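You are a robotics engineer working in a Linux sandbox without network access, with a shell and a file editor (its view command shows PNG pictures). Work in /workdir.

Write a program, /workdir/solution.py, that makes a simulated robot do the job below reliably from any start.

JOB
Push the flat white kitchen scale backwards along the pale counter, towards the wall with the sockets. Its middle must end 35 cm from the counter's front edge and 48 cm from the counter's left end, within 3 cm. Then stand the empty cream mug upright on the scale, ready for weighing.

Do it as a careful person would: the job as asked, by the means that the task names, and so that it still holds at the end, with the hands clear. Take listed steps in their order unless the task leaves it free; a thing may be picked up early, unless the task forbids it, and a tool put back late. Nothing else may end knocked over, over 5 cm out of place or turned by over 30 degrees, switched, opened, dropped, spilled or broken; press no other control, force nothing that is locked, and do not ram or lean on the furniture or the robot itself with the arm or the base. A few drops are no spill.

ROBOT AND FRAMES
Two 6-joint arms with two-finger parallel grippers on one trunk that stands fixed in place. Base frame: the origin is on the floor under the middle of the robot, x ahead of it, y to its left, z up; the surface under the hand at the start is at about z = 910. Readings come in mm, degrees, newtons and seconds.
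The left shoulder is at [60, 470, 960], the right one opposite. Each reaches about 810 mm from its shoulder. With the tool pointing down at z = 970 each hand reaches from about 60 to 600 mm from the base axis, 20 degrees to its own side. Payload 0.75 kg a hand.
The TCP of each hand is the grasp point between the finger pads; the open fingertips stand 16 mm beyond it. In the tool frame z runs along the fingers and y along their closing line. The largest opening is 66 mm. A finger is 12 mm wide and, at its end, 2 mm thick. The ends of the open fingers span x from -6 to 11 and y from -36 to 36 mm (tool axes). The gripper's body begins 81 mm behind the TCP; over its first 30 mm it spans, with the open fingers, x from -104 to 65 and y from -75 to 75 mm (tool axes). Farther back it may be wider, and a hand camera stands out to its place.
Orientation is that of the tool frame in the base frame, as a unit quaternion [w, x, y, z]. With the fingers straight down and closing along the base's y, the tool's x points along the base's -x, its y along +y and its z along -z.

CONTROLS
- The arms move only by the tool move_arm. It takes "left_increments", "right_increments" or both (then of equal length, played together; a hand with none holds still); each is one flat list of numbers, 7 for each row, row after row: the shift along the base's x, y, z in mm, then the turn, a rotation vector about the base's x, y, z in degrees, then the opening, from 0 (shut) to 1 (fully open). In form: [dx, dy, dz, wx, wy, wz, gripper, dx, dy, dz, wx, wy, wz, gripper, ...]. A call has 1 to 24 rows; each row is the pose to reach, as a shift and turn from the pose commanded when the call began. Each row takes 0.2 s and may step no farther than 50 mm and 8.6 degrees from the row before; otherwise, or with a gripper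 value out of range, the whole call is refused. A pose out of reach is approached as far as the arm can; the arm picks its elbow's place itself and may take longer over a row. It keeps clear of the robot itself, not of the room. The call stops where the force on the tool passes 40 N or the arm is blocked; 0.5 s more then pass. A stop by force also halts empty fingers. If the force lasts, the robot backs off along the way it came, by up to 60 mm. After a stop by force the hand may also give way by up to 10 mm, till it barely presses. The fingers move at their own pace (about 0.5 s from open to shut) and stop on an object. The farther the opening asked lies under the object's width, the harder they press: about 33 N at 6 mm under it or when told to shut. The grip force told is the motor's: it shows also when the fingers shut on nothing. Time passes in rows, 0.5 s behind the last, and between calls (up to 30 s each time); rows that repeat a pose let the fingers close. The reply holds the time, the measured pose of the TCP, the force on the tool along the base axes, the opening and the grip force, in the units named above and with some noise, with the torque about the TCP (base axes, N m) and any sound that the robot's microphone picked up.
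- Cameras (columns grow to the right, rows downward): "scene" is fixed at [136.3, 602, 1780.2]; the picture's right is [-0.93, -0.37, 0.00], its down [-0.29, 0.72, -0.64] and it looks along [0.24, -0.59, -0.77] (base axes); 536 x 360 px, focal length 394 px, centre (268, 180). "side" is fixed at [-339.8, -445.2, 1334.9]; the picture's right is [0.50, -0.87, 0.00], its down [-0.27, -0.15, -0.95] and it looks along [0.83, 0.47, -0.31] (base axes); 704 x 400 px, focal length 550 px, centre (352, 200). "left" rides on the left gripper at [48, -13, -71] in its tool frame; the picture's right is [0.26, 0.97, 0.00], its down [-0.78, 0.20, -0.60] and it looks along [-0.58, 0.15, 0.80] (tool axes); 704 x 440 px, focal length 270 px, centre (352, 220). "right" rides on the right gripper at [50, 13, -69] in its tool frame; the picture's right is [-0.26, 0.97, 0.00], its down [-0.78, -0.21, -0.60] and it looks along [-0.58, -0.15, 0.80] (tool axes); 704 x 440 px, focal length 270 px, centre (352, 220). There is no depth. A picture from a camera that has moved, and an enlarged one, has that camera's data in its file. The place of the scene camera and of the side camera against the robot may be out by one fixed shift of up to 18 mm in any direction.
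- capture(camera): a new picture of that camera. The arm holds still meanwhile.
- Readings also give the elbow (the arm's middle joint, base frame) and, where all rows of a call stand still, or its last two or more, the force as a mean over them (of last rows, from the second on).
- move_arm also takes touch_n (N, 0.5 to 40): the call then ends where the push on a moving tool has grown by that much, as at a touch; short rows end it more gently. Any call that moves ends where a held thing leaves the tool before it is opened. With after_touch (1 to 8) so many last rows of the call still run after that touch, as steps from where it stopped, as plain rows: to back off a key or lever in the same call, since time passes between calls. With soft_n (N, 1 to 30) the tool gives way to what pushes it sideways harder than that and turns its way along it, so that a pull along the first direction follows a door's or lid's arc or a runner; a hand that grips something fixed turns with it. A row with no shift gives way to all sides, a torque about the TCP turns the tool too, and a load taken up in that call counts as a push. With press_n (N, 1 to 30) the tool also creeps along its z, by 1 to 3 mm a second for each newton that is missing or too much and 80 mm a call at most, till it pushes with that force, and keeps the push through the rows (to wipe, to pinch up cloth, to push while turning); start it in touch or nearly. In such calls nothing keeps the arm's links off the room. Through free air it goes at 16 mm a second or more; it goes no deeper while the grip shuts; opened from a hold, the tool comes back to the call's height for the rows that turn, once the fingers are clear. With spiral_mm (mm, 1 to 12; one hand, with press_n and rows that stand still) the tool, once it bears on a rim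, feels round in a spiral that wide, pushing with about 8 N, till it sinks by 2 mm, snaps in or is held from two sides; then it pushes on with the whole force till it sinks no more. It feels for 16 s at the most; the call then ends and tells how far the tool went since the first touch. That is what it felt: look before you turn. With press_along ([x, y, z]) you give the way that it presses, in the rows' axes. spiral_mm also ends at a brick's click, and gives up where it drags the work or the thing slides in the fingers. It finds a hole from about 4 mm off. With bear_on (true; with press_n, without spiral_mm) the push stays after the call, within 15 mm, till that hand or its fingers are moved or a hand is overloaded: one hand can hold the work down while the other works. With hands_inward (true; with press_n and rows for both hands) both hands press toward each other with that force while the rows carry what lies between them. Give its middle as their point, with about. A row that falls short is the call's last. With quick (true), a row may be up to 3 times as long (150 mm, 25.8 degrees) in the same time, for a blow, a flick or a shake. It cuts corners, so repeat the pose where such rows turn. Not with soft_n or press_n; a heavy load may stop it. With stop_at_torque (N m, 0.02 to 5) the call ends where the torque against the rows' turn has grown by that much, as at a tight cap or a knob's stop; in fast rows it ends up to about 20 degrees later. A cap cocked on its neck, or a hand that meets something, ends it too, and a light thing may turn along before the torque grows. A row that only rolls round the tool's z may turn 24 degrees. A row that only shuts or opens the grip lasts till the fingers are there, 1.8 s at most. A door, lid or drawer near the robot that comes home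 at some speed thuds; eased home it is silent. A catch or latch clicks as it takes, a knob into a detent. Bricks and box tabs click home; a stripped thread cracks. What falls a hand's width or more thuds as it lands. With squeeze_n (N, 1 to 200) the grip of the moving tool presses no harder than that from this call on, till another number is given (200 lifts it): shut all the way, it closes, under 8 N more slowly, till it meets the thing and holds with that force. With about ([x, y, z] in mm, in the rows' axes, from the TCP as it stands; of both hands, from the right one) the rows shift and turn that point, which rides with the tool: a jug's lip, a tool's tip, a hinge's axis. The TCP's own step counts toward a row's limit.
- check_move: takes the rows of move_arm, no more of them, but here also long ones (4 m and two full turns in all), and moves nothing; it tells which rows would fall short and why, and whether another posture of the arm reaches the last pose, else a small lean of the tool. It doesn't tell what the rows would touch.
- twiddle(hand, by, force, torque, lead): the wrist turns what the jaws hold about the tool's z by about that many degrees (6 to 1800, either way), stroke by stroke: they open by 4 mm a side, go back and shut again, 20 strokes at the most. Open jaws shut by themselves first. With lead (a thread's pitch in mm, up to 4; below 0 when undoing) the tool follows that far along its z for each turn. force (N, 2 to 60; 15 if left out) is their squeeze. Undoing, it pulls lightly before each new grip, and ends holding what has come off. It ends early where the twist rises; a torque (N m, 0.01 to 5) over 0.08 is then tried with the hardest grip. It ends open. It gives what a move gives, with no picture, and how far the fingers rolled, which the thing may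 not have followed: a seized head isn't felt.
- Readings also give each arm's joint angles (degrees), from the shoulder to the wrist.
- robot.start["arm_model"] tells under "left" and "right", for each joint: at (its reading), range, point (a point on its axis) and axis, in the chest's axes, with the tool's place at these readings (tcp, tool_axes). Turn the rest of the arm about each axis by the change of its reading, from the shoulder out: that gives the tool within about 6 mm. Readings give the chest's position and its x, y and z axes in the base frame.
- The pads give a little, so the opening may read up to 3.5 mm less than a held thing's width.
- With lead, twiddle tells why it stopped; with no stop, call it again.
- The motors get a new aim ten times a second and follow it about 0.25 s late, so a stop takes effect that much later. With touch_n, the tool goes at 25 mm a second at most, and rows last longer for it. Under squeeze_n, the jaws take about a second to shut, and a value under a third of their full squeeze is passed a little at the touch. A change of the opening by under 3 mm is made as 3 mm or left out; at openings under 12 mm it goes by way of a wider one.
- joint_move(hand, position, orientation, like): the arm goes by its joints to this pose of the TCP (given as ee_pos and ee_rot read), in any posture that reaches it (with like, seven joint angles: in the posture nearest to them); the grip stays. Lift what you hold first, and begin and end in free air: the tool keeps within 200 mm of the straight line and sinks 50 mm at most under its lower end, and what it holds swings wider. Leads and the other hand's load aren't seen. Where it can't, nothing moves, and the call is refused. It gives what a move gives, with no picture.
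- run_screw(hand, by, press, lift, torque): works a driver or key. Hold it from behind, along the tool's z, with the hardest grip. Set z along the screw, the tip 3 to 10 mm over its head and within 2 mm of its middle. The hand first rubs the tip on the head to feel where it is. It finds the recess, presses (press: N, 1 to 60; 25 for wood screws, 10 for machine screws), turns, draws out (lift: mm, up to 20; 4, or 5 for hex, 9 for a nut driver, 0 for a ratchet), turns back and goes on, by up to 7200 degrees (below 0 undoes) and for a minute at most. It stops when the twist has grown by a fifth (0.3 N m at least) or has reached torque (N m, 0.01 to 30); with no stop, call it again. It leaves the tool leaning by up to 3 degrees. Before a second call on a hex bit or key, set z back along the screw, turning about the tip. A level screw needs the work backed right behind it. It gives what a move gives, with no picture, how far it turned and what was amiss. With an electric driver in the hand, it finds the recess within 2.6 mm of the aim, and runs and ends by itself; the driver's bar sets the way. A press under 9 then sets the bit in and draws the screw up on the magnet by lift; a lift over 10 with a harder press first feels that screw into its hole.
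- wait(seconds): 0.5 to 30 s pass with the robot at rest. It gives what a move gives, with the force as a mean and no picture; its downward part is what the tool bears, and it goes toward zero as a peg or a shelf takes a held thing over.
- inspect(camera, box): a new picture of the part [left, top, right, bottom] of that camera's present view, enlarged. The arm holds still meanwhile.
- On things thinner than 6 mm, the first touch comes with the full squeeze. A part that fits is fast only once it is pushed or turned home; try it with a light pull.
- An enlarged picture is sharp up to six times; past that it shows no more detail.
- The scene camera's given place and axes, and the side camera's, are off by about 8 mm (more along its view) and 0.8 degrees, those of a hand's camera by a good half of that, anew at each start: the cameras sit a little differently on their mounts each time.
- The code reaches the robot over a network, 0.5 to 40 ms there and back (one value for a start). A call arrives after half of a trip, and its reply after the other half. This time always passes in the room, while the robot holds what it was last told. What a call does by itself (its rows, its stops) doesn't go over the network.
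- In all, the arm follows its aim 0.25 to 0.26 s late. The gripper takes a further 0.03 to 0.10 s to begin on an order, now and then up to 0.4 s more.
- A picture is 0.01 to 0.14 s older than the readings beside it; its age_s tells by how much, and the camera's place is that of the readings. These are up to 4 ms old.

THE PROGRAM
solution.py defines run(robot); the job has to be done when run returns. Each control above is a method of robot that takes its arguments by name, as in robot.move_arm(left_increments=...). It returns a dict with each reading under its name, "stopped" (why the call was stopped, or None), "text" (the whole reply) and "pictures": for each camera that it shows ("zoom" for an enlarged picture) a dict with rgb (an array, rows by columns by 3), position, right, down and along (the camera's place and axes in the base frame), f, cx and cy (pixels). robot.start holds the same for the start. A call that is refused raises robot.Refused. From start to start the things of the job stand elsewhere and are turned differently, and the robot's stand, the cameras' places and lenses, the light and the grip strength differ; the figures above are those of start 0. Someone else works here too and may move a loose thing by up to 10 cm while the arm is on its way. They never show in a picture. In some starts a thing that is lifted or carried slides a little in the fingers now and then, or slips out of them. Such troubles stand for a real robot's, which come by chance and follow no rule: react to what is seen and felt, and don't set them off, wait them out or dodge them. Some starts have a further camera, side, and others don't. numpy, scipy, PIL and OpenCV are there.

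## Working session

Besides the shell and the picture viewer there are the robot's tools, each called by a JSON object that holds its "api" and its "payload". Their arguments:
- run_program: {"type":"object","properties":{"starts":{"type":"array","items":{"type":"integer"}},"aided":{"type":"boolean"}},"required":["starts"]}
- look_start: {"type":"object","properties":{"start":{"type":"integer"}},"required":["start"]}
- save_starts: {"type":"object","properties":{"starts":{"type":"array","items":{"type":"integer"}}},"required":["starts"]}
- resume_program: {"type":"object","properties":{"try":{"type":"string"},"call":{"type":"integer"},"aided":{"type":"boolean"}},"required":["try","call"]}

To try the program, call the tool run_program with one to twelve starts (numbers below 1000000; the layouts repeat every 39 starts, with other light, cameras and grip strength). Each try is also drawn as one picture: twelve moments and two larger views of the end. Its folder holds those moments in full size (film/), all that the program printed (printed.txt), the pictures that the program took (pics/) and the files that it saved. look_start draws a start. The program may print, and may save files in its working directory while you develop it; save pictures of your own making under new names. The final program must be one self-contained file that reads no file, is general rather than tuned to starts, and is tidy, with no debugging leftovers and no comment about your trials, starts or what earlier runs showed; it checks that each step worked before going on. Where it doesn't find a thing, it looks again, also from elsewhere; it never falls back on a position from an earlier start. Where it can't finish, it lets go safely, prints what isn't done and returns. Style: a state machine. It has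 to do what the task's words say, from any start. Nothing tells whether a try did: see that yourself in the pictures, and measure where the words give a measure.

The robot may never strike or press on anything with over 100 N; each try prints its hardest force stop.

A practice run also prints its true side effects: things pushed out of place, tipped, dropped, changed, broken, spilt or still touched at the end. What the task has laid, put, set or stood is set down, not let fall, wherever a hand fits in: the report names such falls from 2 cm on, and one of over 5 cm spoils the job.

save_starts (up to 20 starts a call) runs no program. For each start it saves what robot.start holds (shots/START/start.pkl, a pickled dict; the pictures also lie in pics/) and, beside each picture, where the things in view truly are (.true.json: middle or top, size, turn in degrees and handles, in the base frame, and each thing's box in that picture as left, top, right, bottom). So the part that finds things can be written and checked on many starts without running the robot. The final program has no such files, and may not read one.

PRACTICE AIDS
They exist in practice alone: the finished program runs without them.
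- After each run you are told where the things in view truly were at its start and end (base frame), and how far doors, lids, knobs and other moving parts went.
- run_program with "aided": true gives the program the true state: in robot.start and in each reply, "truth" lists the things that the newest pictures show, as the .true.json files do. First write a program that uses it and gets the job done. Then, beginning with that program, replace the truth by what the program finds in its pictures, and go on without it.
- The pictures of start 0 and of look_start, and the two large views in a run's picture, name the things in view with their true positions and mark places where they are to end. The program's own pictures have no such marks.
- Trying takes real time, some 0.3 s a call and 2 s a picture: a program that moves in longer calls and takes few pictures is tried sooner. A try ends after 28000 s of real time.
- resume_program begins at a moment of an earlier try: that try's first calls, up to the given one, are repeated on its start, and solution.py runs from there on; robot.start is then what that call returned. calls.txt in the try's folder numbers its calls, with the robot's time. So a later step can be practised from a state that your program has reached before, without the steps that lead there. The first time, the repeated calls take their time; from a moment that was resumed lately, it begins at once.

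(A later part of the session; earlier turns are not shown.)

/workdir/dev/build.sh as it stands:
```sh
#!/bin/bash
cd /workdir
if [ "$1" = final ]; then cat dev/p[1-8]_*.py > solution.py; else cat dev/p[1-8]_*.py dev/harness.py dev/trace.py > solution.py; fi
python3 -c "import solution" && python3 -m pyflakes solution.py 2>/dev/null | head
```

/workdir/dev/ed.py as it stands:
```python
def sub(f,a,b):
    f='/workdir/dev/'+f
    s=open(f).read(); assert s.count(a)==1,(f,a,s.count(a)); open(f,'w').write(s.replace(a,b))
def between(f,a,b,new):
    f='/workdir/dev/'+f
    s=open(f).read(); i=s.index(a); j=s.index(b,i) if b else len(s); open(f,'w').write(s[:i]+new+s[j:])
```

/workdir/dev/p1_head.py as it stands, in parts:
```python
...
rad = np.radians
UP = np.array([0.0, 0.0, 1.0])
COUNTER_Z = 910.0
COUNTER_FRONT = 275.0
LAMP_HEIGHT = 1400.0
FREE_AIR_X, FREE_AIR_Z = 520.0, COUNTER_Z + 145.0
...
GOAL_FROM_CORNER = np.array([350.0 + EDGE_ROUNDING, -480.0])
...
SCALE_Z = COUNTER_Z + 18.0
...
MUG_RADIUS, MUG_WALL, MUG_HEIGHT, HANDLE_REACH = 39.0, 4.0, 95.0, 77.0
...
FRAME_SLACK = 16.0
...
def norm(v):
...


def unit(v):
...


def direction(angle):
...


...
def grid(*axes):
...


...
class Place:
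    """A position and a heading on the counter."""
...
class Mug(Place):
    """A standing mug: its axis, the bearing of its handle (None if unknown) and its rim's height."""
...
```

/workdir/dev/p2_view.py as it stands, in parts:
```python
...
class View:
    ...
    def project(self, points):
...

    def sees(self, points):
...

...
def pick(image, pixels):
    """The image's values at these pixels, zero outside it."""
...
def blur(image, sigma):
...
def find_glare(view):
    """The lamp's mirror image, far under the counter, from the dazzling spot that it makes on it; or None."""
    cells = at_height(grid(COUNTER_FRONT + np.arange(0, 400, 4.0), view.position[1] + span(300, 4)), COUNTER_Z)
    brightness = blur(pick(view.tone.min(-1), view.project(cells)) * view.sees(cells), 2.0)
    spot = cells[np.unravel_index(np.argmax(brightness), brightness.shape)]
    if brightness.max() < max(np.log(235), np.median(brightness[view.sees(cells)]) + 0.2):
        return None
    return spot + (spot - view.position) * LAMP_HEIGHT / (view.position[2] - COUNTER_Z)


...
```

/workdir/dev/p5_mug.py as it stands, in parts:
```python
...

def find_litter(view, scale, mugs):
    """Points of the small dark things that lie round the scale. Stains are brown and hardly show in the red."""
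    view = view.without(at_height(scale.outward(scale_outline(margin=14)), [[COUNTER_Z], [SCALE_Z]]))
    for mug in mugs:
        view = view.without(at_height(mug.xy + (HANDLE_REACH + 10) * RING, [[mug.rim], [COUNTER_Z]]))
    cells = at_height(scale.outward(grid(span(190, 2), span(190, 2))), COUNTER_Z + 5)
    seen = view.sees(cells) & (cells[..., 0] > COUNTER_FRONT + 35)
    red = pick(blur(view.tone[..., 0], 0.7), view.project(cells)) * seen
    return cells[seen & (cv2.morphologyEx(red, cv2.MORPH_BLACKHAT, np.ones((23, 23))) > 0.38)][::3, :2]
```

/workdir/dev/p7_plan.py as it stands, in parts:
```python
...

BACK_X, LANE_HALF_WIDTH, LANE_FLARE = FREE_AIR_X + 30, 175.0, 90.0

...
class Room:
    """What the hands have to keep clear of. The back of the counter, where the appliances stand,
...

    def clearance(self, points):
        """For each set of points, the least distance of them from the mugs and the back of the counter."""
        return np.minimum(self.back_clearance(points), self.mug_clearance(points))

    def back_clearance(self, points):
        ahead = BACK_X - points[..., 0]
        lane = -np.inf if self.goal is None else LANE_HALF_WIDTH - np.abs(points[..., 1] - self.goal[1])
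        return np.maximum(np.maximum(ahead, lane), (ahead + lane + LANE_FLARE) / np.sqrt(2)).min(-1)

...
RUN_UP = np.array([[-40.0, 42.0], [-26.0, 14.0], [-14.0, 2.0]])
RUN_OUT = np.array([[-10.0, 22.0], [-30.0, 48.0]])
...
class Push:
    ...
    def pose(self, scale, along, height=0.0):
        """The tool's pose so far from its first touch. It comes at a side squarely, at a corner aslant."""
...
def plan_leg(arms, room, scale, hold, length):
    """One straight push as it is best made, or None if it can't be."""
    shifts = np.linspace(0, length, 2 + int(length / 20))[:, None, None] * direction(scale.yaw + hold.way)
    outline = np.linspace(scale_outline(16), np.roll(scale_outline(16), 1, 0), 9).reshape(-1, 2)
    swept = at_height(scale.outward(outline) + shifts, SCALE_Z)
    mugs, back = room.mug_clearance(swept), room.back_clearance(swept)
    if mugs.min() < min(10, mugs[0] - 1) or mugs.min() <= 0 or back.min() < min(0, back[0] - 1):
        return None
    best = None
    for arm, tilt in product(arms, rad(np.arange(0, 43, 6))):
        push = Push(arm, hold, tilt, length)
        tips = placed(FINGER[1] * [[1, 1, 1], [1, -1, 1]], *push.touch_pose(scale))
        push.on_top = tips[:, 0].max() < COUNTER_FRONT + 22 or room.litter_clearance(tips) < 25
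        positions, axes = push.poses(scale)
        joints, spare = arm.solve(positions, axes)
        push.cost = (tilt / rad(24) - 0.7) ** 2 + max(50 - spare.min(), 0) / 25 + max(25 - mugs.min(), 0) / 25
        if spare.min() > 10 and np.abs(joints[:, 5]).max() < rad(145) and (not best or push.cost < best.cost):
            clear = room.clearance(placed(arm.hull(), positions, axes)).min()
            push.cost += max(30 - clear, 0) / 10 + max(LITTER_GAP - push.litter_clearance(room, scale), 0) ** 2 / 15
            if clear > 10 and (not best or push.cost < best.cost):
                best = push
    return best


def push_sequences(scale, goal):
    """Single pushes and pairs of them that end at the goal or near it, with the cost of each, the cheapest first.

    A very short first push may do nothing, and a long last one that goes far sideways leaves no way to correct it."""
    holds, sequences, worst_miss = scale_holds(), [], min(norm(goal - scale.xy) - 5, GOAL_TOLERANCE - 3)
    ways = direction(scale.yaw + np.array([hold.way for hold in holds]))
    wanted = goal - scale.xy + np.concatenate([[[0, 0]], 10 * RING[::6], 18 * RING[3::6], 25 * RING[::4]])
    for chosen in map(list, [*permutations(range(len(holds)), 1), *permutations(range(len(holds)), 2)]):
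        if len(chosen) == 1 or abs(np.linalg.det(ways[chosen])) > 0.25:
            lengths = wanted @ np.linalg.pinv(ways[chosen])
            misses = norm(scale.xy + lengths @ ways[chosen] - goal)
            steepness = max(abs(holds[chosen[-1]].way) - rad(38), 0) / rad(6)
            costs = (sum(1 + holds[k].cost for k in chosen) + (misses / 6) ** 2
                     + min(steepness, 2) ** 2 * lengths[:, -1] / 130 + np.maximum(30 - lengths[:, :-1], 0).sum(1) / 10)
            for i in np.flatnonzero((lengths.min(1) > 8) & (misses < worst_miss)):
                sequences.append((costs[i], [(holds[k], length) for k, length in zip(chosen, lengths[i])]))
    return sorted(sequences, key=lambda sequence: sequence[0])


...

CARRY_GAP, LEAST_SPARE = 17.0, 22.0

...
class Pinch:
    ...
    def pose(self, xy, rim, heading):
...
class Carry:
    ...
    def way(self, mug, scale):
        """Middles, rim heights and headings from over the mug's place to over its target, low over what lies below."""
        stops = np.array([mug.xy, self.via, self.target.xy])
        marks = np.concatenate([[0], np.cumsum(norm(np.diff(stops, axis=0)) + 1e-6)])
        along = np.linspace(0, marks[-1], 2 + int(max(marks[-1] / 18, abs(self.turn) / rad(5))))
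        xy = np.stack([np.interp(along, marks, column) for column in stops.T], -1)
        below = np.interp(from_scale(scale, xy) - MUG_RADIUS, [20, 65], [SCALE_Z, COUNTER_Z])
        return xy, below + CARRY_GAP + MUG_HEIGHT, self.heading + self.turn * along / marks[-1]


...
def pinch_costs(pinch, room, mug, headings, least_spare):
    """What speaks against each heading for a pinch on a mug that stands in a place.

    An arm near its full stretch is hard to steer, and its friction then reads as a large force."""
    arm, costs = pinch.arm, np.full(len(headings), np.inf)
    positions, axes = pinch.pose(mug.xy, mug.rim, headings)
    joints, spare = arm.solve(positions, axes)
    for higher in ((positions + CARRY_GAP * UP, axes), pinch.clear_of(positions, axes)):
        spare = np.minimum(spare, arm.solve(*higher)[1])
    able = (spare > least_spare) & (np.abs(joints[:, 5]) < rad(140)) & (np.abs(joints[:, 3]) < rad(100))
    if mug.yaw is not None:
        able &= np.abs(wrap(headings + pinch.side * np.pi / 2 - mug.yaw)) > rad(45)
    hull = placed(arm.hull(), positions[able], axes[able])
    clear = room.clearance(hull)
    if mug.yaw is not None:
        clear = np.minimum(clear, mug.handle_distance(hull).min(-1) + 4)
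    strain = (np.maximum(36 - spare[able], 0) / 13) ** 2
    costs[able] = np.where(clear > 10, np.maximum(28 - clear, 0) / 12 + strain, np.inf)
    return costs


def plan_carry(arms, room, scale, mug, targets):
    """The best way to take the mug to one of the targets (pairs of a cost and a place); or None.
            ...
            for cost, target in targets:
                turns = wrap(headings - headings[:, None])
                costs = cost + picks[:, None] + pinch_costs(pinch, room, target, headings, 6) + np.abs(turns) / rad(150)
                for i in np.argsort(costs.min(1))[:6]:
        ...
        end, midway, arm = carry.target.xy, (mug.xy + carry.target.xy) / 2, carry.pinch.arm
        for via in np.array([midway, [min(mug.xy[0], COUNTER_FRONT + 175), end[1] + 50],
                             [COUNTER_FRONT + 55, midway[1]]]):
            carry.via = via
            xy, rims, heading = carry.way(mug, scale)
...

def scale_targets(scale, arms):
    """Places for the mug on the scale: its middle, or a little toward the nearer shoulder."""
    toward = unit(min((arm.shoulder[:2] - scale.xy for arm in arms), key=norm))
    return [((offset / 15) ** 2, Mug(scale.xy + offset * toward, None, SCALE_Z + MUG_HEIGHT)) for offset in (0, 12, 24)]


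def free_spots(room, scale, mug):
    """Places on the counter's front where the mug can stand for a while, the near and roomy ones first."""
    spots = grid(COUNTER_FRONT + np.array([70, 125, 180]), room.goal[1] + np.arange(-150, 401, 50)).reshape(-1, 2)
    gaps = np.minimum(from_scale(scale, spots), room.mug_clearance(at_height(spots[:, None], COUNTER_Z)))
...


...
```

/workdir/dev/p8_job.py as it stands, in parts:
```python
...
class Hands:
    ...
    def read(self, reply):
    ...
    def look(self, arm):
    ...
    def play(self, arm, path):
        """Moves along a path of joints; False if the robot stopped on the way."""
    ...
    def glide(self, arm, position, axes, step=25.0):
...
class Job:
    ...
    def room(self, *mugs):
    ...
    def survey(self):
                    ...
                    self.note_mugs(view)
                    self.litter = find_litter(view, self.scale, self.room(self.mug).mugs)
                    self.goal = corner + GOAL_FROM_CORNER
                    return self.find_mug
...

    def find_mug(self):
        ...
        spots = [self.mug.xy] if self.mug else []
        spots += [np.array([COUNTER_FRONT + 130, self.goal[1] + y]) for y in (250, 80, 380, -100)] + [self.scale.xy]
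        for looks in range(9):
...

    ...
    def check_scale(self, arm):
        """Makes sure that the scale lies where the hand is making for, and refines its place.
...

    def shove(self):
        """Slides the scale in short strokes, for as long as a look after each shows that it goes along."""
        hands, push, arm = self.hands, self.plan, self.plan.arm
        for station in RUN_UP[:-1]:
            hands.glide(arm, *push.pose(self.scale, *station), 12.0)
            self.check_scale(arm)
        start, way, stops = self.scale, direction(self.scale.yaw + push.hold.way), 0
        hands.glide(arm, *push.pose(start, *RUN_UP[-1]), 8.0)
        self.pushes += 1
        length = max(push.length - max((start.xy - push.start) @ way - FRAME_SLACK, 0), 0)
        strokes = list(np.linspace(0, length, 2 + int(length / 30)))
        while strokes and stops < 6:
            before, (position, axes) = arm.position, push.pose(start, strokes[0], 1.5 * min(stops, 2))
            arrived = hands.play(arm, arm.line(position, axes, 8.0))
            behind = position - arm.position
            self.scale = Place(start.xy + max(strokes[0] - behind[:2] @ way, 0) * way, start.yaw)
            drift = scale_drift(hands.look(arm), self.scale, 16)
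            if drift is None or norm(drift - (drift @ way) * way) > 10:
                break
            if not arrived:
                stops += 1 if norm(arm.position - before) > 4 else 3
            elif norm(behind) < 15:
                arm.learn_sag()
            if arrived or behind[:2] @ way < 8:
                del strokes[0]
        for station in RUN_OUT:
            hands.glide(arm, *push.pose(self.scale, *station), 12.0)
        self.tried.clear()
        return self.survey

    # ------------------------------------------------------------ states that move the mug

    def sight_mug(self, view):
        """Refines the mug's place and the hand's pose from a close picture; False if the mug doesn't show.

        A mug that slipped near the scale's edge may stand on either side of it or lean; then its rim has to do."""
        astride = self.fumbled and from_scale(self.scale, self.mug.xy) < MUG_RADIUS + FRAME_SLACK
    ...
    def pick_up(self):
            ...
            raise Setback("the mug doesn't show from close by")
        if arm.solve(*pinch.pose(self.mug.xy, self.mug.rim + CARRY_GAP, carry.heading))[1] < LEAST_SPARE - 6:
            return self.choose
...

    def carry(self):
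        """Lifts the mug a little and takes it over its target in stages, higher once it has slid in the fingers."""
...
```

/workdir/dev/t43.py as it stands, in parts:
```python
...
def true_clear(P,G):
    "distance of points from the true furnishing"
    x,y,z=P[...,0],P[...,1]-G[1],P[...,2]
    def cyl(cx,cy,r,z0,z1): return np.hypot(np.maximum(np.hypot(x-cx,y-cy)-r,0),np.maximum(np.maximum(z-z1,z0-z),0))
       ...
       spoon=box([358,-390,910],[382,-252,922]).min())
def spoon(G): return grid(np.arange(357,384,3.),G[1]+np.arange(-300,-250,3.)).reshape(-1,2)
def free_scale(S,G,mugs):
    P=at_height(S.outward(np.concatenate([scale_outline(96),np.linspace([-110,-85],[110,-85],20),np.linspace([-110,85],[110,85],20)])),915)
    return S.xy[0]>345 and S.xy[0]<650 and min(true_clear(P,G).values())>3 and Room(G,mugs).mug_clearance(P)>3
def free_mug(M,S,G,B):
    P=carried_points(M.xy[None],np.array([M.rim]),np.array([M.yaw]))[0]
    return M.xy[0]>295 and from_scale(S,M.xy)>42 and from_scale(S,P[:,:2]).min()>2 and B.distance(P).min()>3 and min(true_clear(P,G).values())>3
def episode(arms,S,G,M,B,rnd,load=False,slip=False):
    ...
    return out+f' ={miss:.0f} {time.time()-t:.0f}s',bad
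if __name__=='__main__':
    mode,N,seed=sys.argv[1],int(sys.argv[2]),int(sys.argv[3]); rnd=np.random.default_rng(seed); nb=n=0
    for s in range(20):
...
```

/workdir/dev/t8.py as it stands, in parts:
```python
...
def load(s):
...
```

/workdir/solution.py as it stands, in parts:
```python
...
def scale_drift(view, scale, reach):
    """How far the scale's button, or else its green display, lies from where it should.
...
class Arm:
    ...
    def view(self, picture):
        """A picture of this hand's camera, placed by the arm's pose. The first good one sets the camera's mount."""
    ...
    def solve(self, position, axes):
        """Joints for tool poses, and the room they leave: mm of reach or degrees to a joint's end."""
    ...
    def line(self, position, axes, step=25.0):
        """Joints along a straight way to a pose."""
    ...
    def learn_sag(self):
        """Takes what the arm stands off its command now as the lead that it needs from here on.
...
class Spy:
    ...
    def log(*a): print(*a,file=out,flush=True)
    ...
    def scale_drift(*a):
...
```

```bash
cd /workdir && cat > /tmp/e14.py <<'E'
import sys; sys.path.insert(0,'/workdir/dev')
from ed import *
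sub('p1_head.py','COUNTER_FRONT = 275.0\n','# The front edge lies about here or somewhat farther off; pictures tell where.\nCOUNTER_FRONT = 275.0\n')
sub('p2_view.py','''    brightness = blur(pick(view.tone.min(-1), view.project(cells)) * view.sees(cells), 2.0)
    spot = cells[np.unravel_index(np.argmax(brightness), brightness.shape)]
    if brightness.max() < max(np.log(235), np.median(brightness[view.sees(cells)]) + 0.2):
''','''    brightness = blur(pick(view.tone.min(-1), view.project(cells)) * view.sees(cells), 2.0)
    spot = cells[np.unravel_index(np.argmax(brightness), brightness.shape)]
    if brightness.max() < np.log(235) or brightness.max() < np.median(brightness[view.sees(cells)]) + 0.2:
''')
sub('p5_mug.py','def find_litter(view, scale, mugs):','def find_litter(view, scale, mugs, front):')
sub('p5_mug.py','(cells[..., 0] > COUNTER_FRONT + 35)','(cells[..., 0] > front + 35)')
sub('p7_plan.py','BACK_X, LANE_HALF_WIDTH, LANE_FLARE = FREE_AIR_X + 30, 175.0, 90.0','FREE_DEPTH, LANE_HALF_WIDTH, LANE_FLARE = 277.0, 175.0, 90.0')
sub('p7_plan.py','''    def clearance(self, points):
''','''    @property
    def front(self):
        return COUNTER_FRONT if self.goal is None else self.goal[0] - GOAL_FROM_CORNER[0]

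    def clearance(self, points):
''')
sub('p7_plan.py','ahead = BACK_X - points[..., 0]','ahead = self.front + FREE_DEPTH - points[..., 0]')
sub('p7_plan.py','tips[:, 0].max() < COUNTER_FRONT + 22','tips[:, 0].max() < room.front + 25')
sub('p7_plan.py','''        for via in np.array([midway, [min(mug.xy[0], COUNTER_FRONT + 175), end[1] + 50],
                             [COUNTER_FRONT + 55, midway[1]]]):
''','''        for via in np.array([midway, [min(mug.xy[0], room.front + 175), end[1] + 50], [room.front + 58, midway[1]]]):
''')
sub('p7_plan.py','grid(COUNTER_FRONT + np.array([70, 125, 180])','grid(room.front + np.array([72, 127, 182])')
sub('p7_plan.py','CARRY_GAP, LEAST_SPARE = 17.0, 22.0','''# A carried mug has room under it to slide in the fingers without dragging; it comes lower over its target.
CARRY_GAP, LAST_GAP = 30.0, 17.0
LEAST_SPARE = 22.0''')
sub('p7_plan.py','''        return xy, below + CARRY_GAP + MUG_HEIGHT, self''','''        gaps = np.interp(marks[-1] - along, [0, 35], [LAST_GAP, CARRY_GAP])
        return xy, below + gaps + MUG_HEIGHT, self''')
sub('p7_plan.py','positions + CARRY_GAP * UP','positions + LAST_GAP * UP')
sub('p7_plan.py','''            for i in np.flatnonzero((lengths.min(1) > 8) & (misses < worst_miss)):''','''            for i in np.flatnonzero((lengths[:, -1] > 8) & (lengths[:, :-1] > 18).all(1) & (misses < worst_miss)):''')
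sub('p8_job.py','self.mug.rim + CARRY_GAP, carry.heading))[1] < LEAST_SPARE - 6','self.mug.rim + LAST_GAP, carry.heading))[1] < LEAST_SPARE - 6')
sub('p8_job.py','''                    self.litter = find_litter(view, self.scale, self.room(self.mug).mugs)
''','''                    self.litter = find_litter(view, self.scale, self.room(self.mug).mugs, corner[0])
''')
sub('p8_job.py','''        spots += [np.array([COUNTER_FRONT + 130, self.goal[1] + y]) for y in (250, 80, 380, -100)] + [self.scale.xy]''','''        spots += [self.goal + [-225, y] for y in (250, 80, 380, -100)] + [self.scale.xy]''')
between('p8_job.py','    def shove(self):','    # ------------------------------------------------------------ states that move the mug','''    def shove(self):
        """Slides the scale in short strokes, for as long as a look after each shows that it goes along.

        Where the look shows that the fingers lost some way before they met it, they make up for that."""
        hands, push, arm = self.hands, self.plan, self.plan.arm
        for station in RUN_UP[:-1]:
            hands.glide(arm, *push.pose(self.scale, *station), 12.0)
            self.check_scale(arm)
        start, way, stops, lost = self.scale, direction(self.scale.yaw + push.hold.way), 0, 0.0
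        hands.glide(arm, *push.pose(start, *RUN_UP[-1]), 8.0)
        self.pushes += 1
        length = max(push.length - max((start.xy - push.start) @ way - FRAME_SLACK, 0), 0)
        strokes = list(np.linspace(0, length, 2 + int(length / 30)))
        while strokes and stops < 6:
            before, (position, axes) = arm.position, push.pose(start, strokes[0] + lost, 1.5 * min(stops, 2))
            arrived = hands.play(arm, arm.line(position, axes, 8.0))
            behind = position - arm.position
            self.scale = Place(start.xy + max(strokes[0] - behind[:2] @ way, 0) * way, start.yaw)
            drift = scale_drift(hands.look(arm), self.scale, 20)
            if drift is None or norm(drift - (drift @ way) * way) > 10 or lost - drift @ way > 26:
                break
            if not arrived:
                stops += 1 if norm(arm.position - before) > 4 else 3
            elif norm(behind) < 15:
                arm.learn_sag()
            extra = min(-drift @ way, arm.solve(*push.pose(start, length + lost))[1] - 3)
            if strokes[0] and extra > 5:
                lost += extra
            elif arrived or behind[:2] @ way < 8:
                del strokes[0]
        for station in RUN_OUT:
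            hands.glide(arm, *push.pose(self.scale, *station), 12.0)
        self.tried.clear()
        return self.survey

''')
E
python /tmp/e14.py && dev/build.sh && grep -n "RUN_OUT" solution.py
```

```text
1052:RUN_OUT = np.array([[-10.0, 22.0], [-30.0, 48.0]])
1693:        for station in RUN_OUT:
```

```bash
cd /workdir && cat > dev/t64.py <<'E'
src=open('dev/t43.py').read().split("if __name__=='__main__':\n    mode")[0]
src=src.replace("x,y,z=P[...,0],P[...,1]-G[1]","x,y,z=P[...,0]-DX,P[...,1]-G[1]").replace("np.arange(357,384,3.)","DX+np.arange(357,384,3.)").replace("S.xy[0]>345 and S.xy[0]<650","S.xy[0]>345+DX and S.xy[0]<650+DX").replace("M.xy[0]>295","M.xy[0]>295+DX")
exec(src)
mode,DX,GY,seed=sys.argv[1],float(sys.argv[2]),sys.argv[3],int(sys.argv[4]); rnd=np.random.default_rng(seed); nb=n=0
for s in range(20):
    arms,S0,G,M0,B=load(s)
    d=np.array([DX,0 if GY=='same' else float(GY)-G[1]]); G=G+d; S0=replace(S0,xy=S0.xy+d); M0=replace(M0,xy=M0.xy+d); B=replace(B,xy=B.xy+d)
    S,M=S0,M0
    for _ in range(100):
        d=rnd.uniform(55,100)*direction(rnd.uniform(0,7))
        if mode=='scale':
            S=Place(S0.xy+d,rad(rnd.normal(0,4)))
            if free_scale(S,G,(M,B)): break
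        elif mode=='mug':
            M=Mug(M0.xy+d,M0.yaw+rnd.normal(0,.2))
            if free_mug(M,S,G,B): break
        else: break
    out,bad=episode(arms,S,G,M,B,rnd,mode!='scale',mode=='slip'); n+=1; nb+=bool(bad)
    print('BAD' if bad else 'ok ',s,f'G{G[1]:.0f} S{(S.xy-G).round()}{np.degrees(S.yaw):.0f}',out,bad,flush=True)
print('TOTAL',nb,n)
E
export OMP_NUM_THREADS=1 OPENBLAS_NUM_THREADS=1; (timeout 550 python dev/t64.py none 50 same 0 > /tmp/a1.txt 2>&1 &  timeout 550 python dev/t64.py none 50 220 0 > /tmp/a2.txt 2>&1; wait); cut -c1-170 /tmp/a1.txt /tmp/a2.txt
```

```text
ok  0 G-180 S[-143.  -73.]0  r42t18L90 r42t18L71 R45 =6 9s 
ok  1 G-130 S[-184.  104.]0  clear l-66t36L137 r0t30L101 L6 R48 =4 50s 
ok  2 G-130 S[-211.   70.]0  l-42t42L146 r0t30L87 L6 R48 =4 17s 
ok  3 G-130 S[-229.  -60.]0  r0t18L94 r30t18L75 r36t18L74 R48 =10 9s 
ok  4 G-130 S[-165.  -10.]0  r0t18L142 r0t24L24 L12 R48 =1 14s 
ok  5 G-130 S[-257.  -35.]0  r0t18L178 r0t18L44 r30t18L42 R48 =5 9s 
ok  6 G-130 S[-176.  -71.]0  r0t18L46 r42t18L77 r48t24L69 R48 =6 9s 
ok  7 G-130 S[-202. -100.]0  r54t18L36 r42t18L123 r54t18L76 R48 =3 9s 
ok  8 G-130 S[-257.   51.]0  l-48t30L92 r-24t18L32 r0t24L83 r-24t36L45 r0t24L20 L24 R48 =4 20s 
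ok  9 G-180 S[-219.  -52.]0  r0t18L124 r36t18L110 NONE R42 =15 2s 
ok  10 G-130 S[-235.    6.]0  r-36t18L136 r30t18L121 L15 R48 =7 15s 
ok  11 G-130 S[-160.   23.]0  clear l-60t36L33 r0t24L137 L6 R48 =1 56s 
ok  12 G-180 S[-264.  -90.]0  r30t18L209 r42t18L67 R42 =6 1s 
ok  13 G-130 S[-188.   63.]0  clear l-54t30L100 r0t24L110 L6 R48 =2 49s 
BAD 14 G70 S[-261.  -41.]0  l0t24L148 r30t42L118 =4 14s  NOCARRY[412. 133.]-180
ok  15 G-180 S[-205. -110.]0  r42t18L163 r48t18L68 R42 =7 1s 
ok  16 G-180 S[-208.  -59.]0  r24t18L146 r54t18L73 R42 =9 1s 
BAD 17 G70 S[-68. -23.]0  r30t42L71 =4 9s  NOCARRY[351.5 160.5]-30
ok  18 G-130 S[-257.  -68.]0  r0t18L104 r36t18L96 r36t18L70 R48 =6 10s 
ok  19 G-180 S[-210. -133.]0  r48t18L239 r66t18L19 R42 =11 1s 
TOTAL 2 20
ok  0 G220 S[-143.  -73.]0  l42t42L90 l30t30L70 L42 =5 3s 
ok  1 G220 S[-184.  104.]0  clear l-42t12L141 l-42t18L76 L39 =3 24s 
ok  2 G220 S[-211.   70.]0  l-30t18L152 l0t18L55 l-48t18L27 L39 =2 1s 
ok  3 G220 S[-229.  -60.]0  l42t18L125 l0t18L117 L39 =7 2s 
ok  4 G220 S[-165.  -10.]0  l42t18L104 l-36t18L82 L39 =1 1s 
ok  5 G220 S[-257.  -35.]0  l42t18L73 l0t18L124 l0t18L65 L42 =5 2s 
ok  6 G220 S[-176.  -71.]0  l36t30L184 l-66t18L12 L42 =8 4s 
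ok  7 G220 S[-202. -100.]0  l48t18L180 l0t18L51 L39 =6 2s 
ok  8 G220 S[-257.   51.]0  l-42t18L106 l0t18L97 l0t18L64 L39 =8 2s 
ok  9 G220 S[-219.  -52.]0  l42t18L108 l42t18L32 l0t18L91 L42 =7 3s 
ok  10 G220 S[-235.    6.]0  l0t18L165 l0t18L37 l-42t18L33 L39 =2 2s 
ok  11 G220 S[-160.   23.]0  l0t18L118 l-54t18L45 L39 =3 2s 
ok  12 G220 S[-264.  -90.]0  l36t24L222 l0t18L51 l-54t12L22 L39 =4 3s 
ok  13 G220 S[-188.   63.]0  l-30t12L128 l0t18L39 l-54t12L41 L39 =4 8s 
ok  14 G220 S[-261.  -41.]0  l0t18L123 l24t36L72 l24t30L39 l0t18L27 L39 =6 8s 
ok  15 G220 S[-205. -110.]0  l54t6L174 l30t18L29 l0t18L48 L39 =6 4s 
ok  16 G220 S[-208.  -59.]0  l24t30L146 l24t30L67 L39 =6 3s 
ok  17 G220 S[-68. -23.]0  l24t36L72 L39 =2 1s 
ok  18 G220 S[-257.  -68.]0  l42t18L142 l0t18L135 L39 =4 2s 
ok  19 G220 S[-210. -133.]0  r54t42L138 l48t42L116 L39 =1 9s 
TOTAL 0 20
```

```bash
cd /workdir && cat > /tmp/e15.py <<'E'
import sys; sys.path.insert(0,'/workdir/dev')
from ed import *
between('p7_plan.py','def scale_targets(','def free_spots(','''def scale_targets(scale, arms):
    """Places for the mug on the scale: its middle or, where that is far to reach, some way toward the nearer shoulder."""
    toward = min((arm.shoulder[:2] - scale.xy for arm in arms), key=norm)
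    offsets = max(norm(toward) - EASY_REACH, 0) + np.array([0, 12, 24])
    return [((offset / 15) ** 2, Mug(scale.xy + offset * unit(toward), None, SCALE_Z + MUG_HEIGHT))
            for offset in offsets if offset < 55]


''')
sub('p7_plan.py','LEAST_SPARE = 22.0','LEAST_SPARE, EASY_REACH = 22.0, 700.0')
E
python /tmp/e15.py && dev/build.sh && cat > dev/t65.py <<'E'
exec(open('dev/t8.py').read().split("if __name__")[0])
arms,S,G,M,B=load(0)
for gx in (630,680,730):
    out=[]
    for gy in range(-230,271,50):
        G=np.array([gx,gy*1.]); S=Place(G+[-4,0],0); M=Mug(G+[-230,-20 if gy<0 else 180],2.0)
        c=plan_carry(arms,Room(G,()),S,M,scale_targets(S,arms))
        d=min(norm(a.shoulder[:2]-S.xy) for a in arms)
        out.append(f'{gy}({d:.0f}):'+(f'{c.pinch.arm.name[0]}{np.degrees(c.pinch.tilt):.0f}o{norm(c.target.xy-S.xy):.0f}s{c.pinch.arm.solve(*c.pinch.pose(c.target.xy,c.target.rim+17,c.heading+c.turn))[1]:.0f}' if c else '-'))
    print(gx,*out)
E
python dev/t65.py
```

```text
630 -230(615):r30o0s37 -180(636):r33o12s38 -130(660):r39o12s34 -80(687):r45o12s27 -30(717):r48o17s13 20(723):l48o23s13 70(693):l48o12s31 120(665):l39o12s30 170(641):l33o12s34 220(619):l30o0s34 270(600):l27o0s41
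680 -230(661):r39o12s34 -180(681):r45o12s33 -130(704):r48o16s24 -80(729):r48o29s13 -30(757):- 20(763):- 70(734):l48o34s13 120(708):l48o20s24 170(685):l45o12s29 220(665):l39o12s30 270(648):l36o12s36
730 -230(708):r48o20s24 -180(726):r48o26s13 -130(748):r48o48s13 -80(772):- -30(798):- 20(804):- 70(777):- 120(752):l48o52s13 170(730):l48o30s13 220(711):l48o23s24 270(695):l48o12s28
```

```bash
cd /workdir && export OMP_NUM_THREADS=1 OPENBLAS_NUM_THREADS=1; ( (python dev/t64.py scale 0 same 1 > /tmp/a1.txt; python dev/t64.py scale 0 170 2 > /tmp/a3.txt; python dev/t64.py slip 0 same 2 > /tmp/a5.txt; python dev/t64.py mug 0 -230 2 > /tmp/a7.txt ) 2>&1 &  (python dev/t64.py scale 50 -130 1 > /tmp/a2.txt; python dev/t64.py scale 50 220 1 > /tmp/a4.txt;  python dev/t64.py mug 50 220 1 > /tmp/a6.txt ) 2>&1; wait); grep -H "BAD\|TOTAL" /tmp/a[1-7].txt | cut -c6-190
```

```text
a1.txt:TOTAL 0 20
a2.txt:BAD 7 G-130 S[-213. -154.]-4  r54t18L193 NONE =75 23s  MISS[44.6 60.3]
a2.txt:BAD 17 G-130 S[-62.  54.]-0  l-66t42L42 r0t30L34 NONE =25 37s  MISS[  1.9 -24.8]
a2.txt:TOTAL 2 20
a3.txt:BAD 3 G170 S[-225. -155.]3  r90t18L59 r60t30L109 l30t18L125 l-54t12L51 =4 22s  spoon6
a3.txt:TOTAL 1 20
a4.txt:BAD 6 G220 S[-86. -95.]-0  NONE =127 3s  MISS[85.5 94.5]
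a4.txt:TOTAL 1 20
a5.txt:TOTAL 0 20
a6.txt:TOTAL 0 20
a7.txt:BAD 13 G-230 S[-188.   63.]0  r-30t18L128 r-36t18L52 r54t18L17 =2 2s  NOCARRY[518.8 292.3]-157
a7.txt:TOTAL 1 20
```

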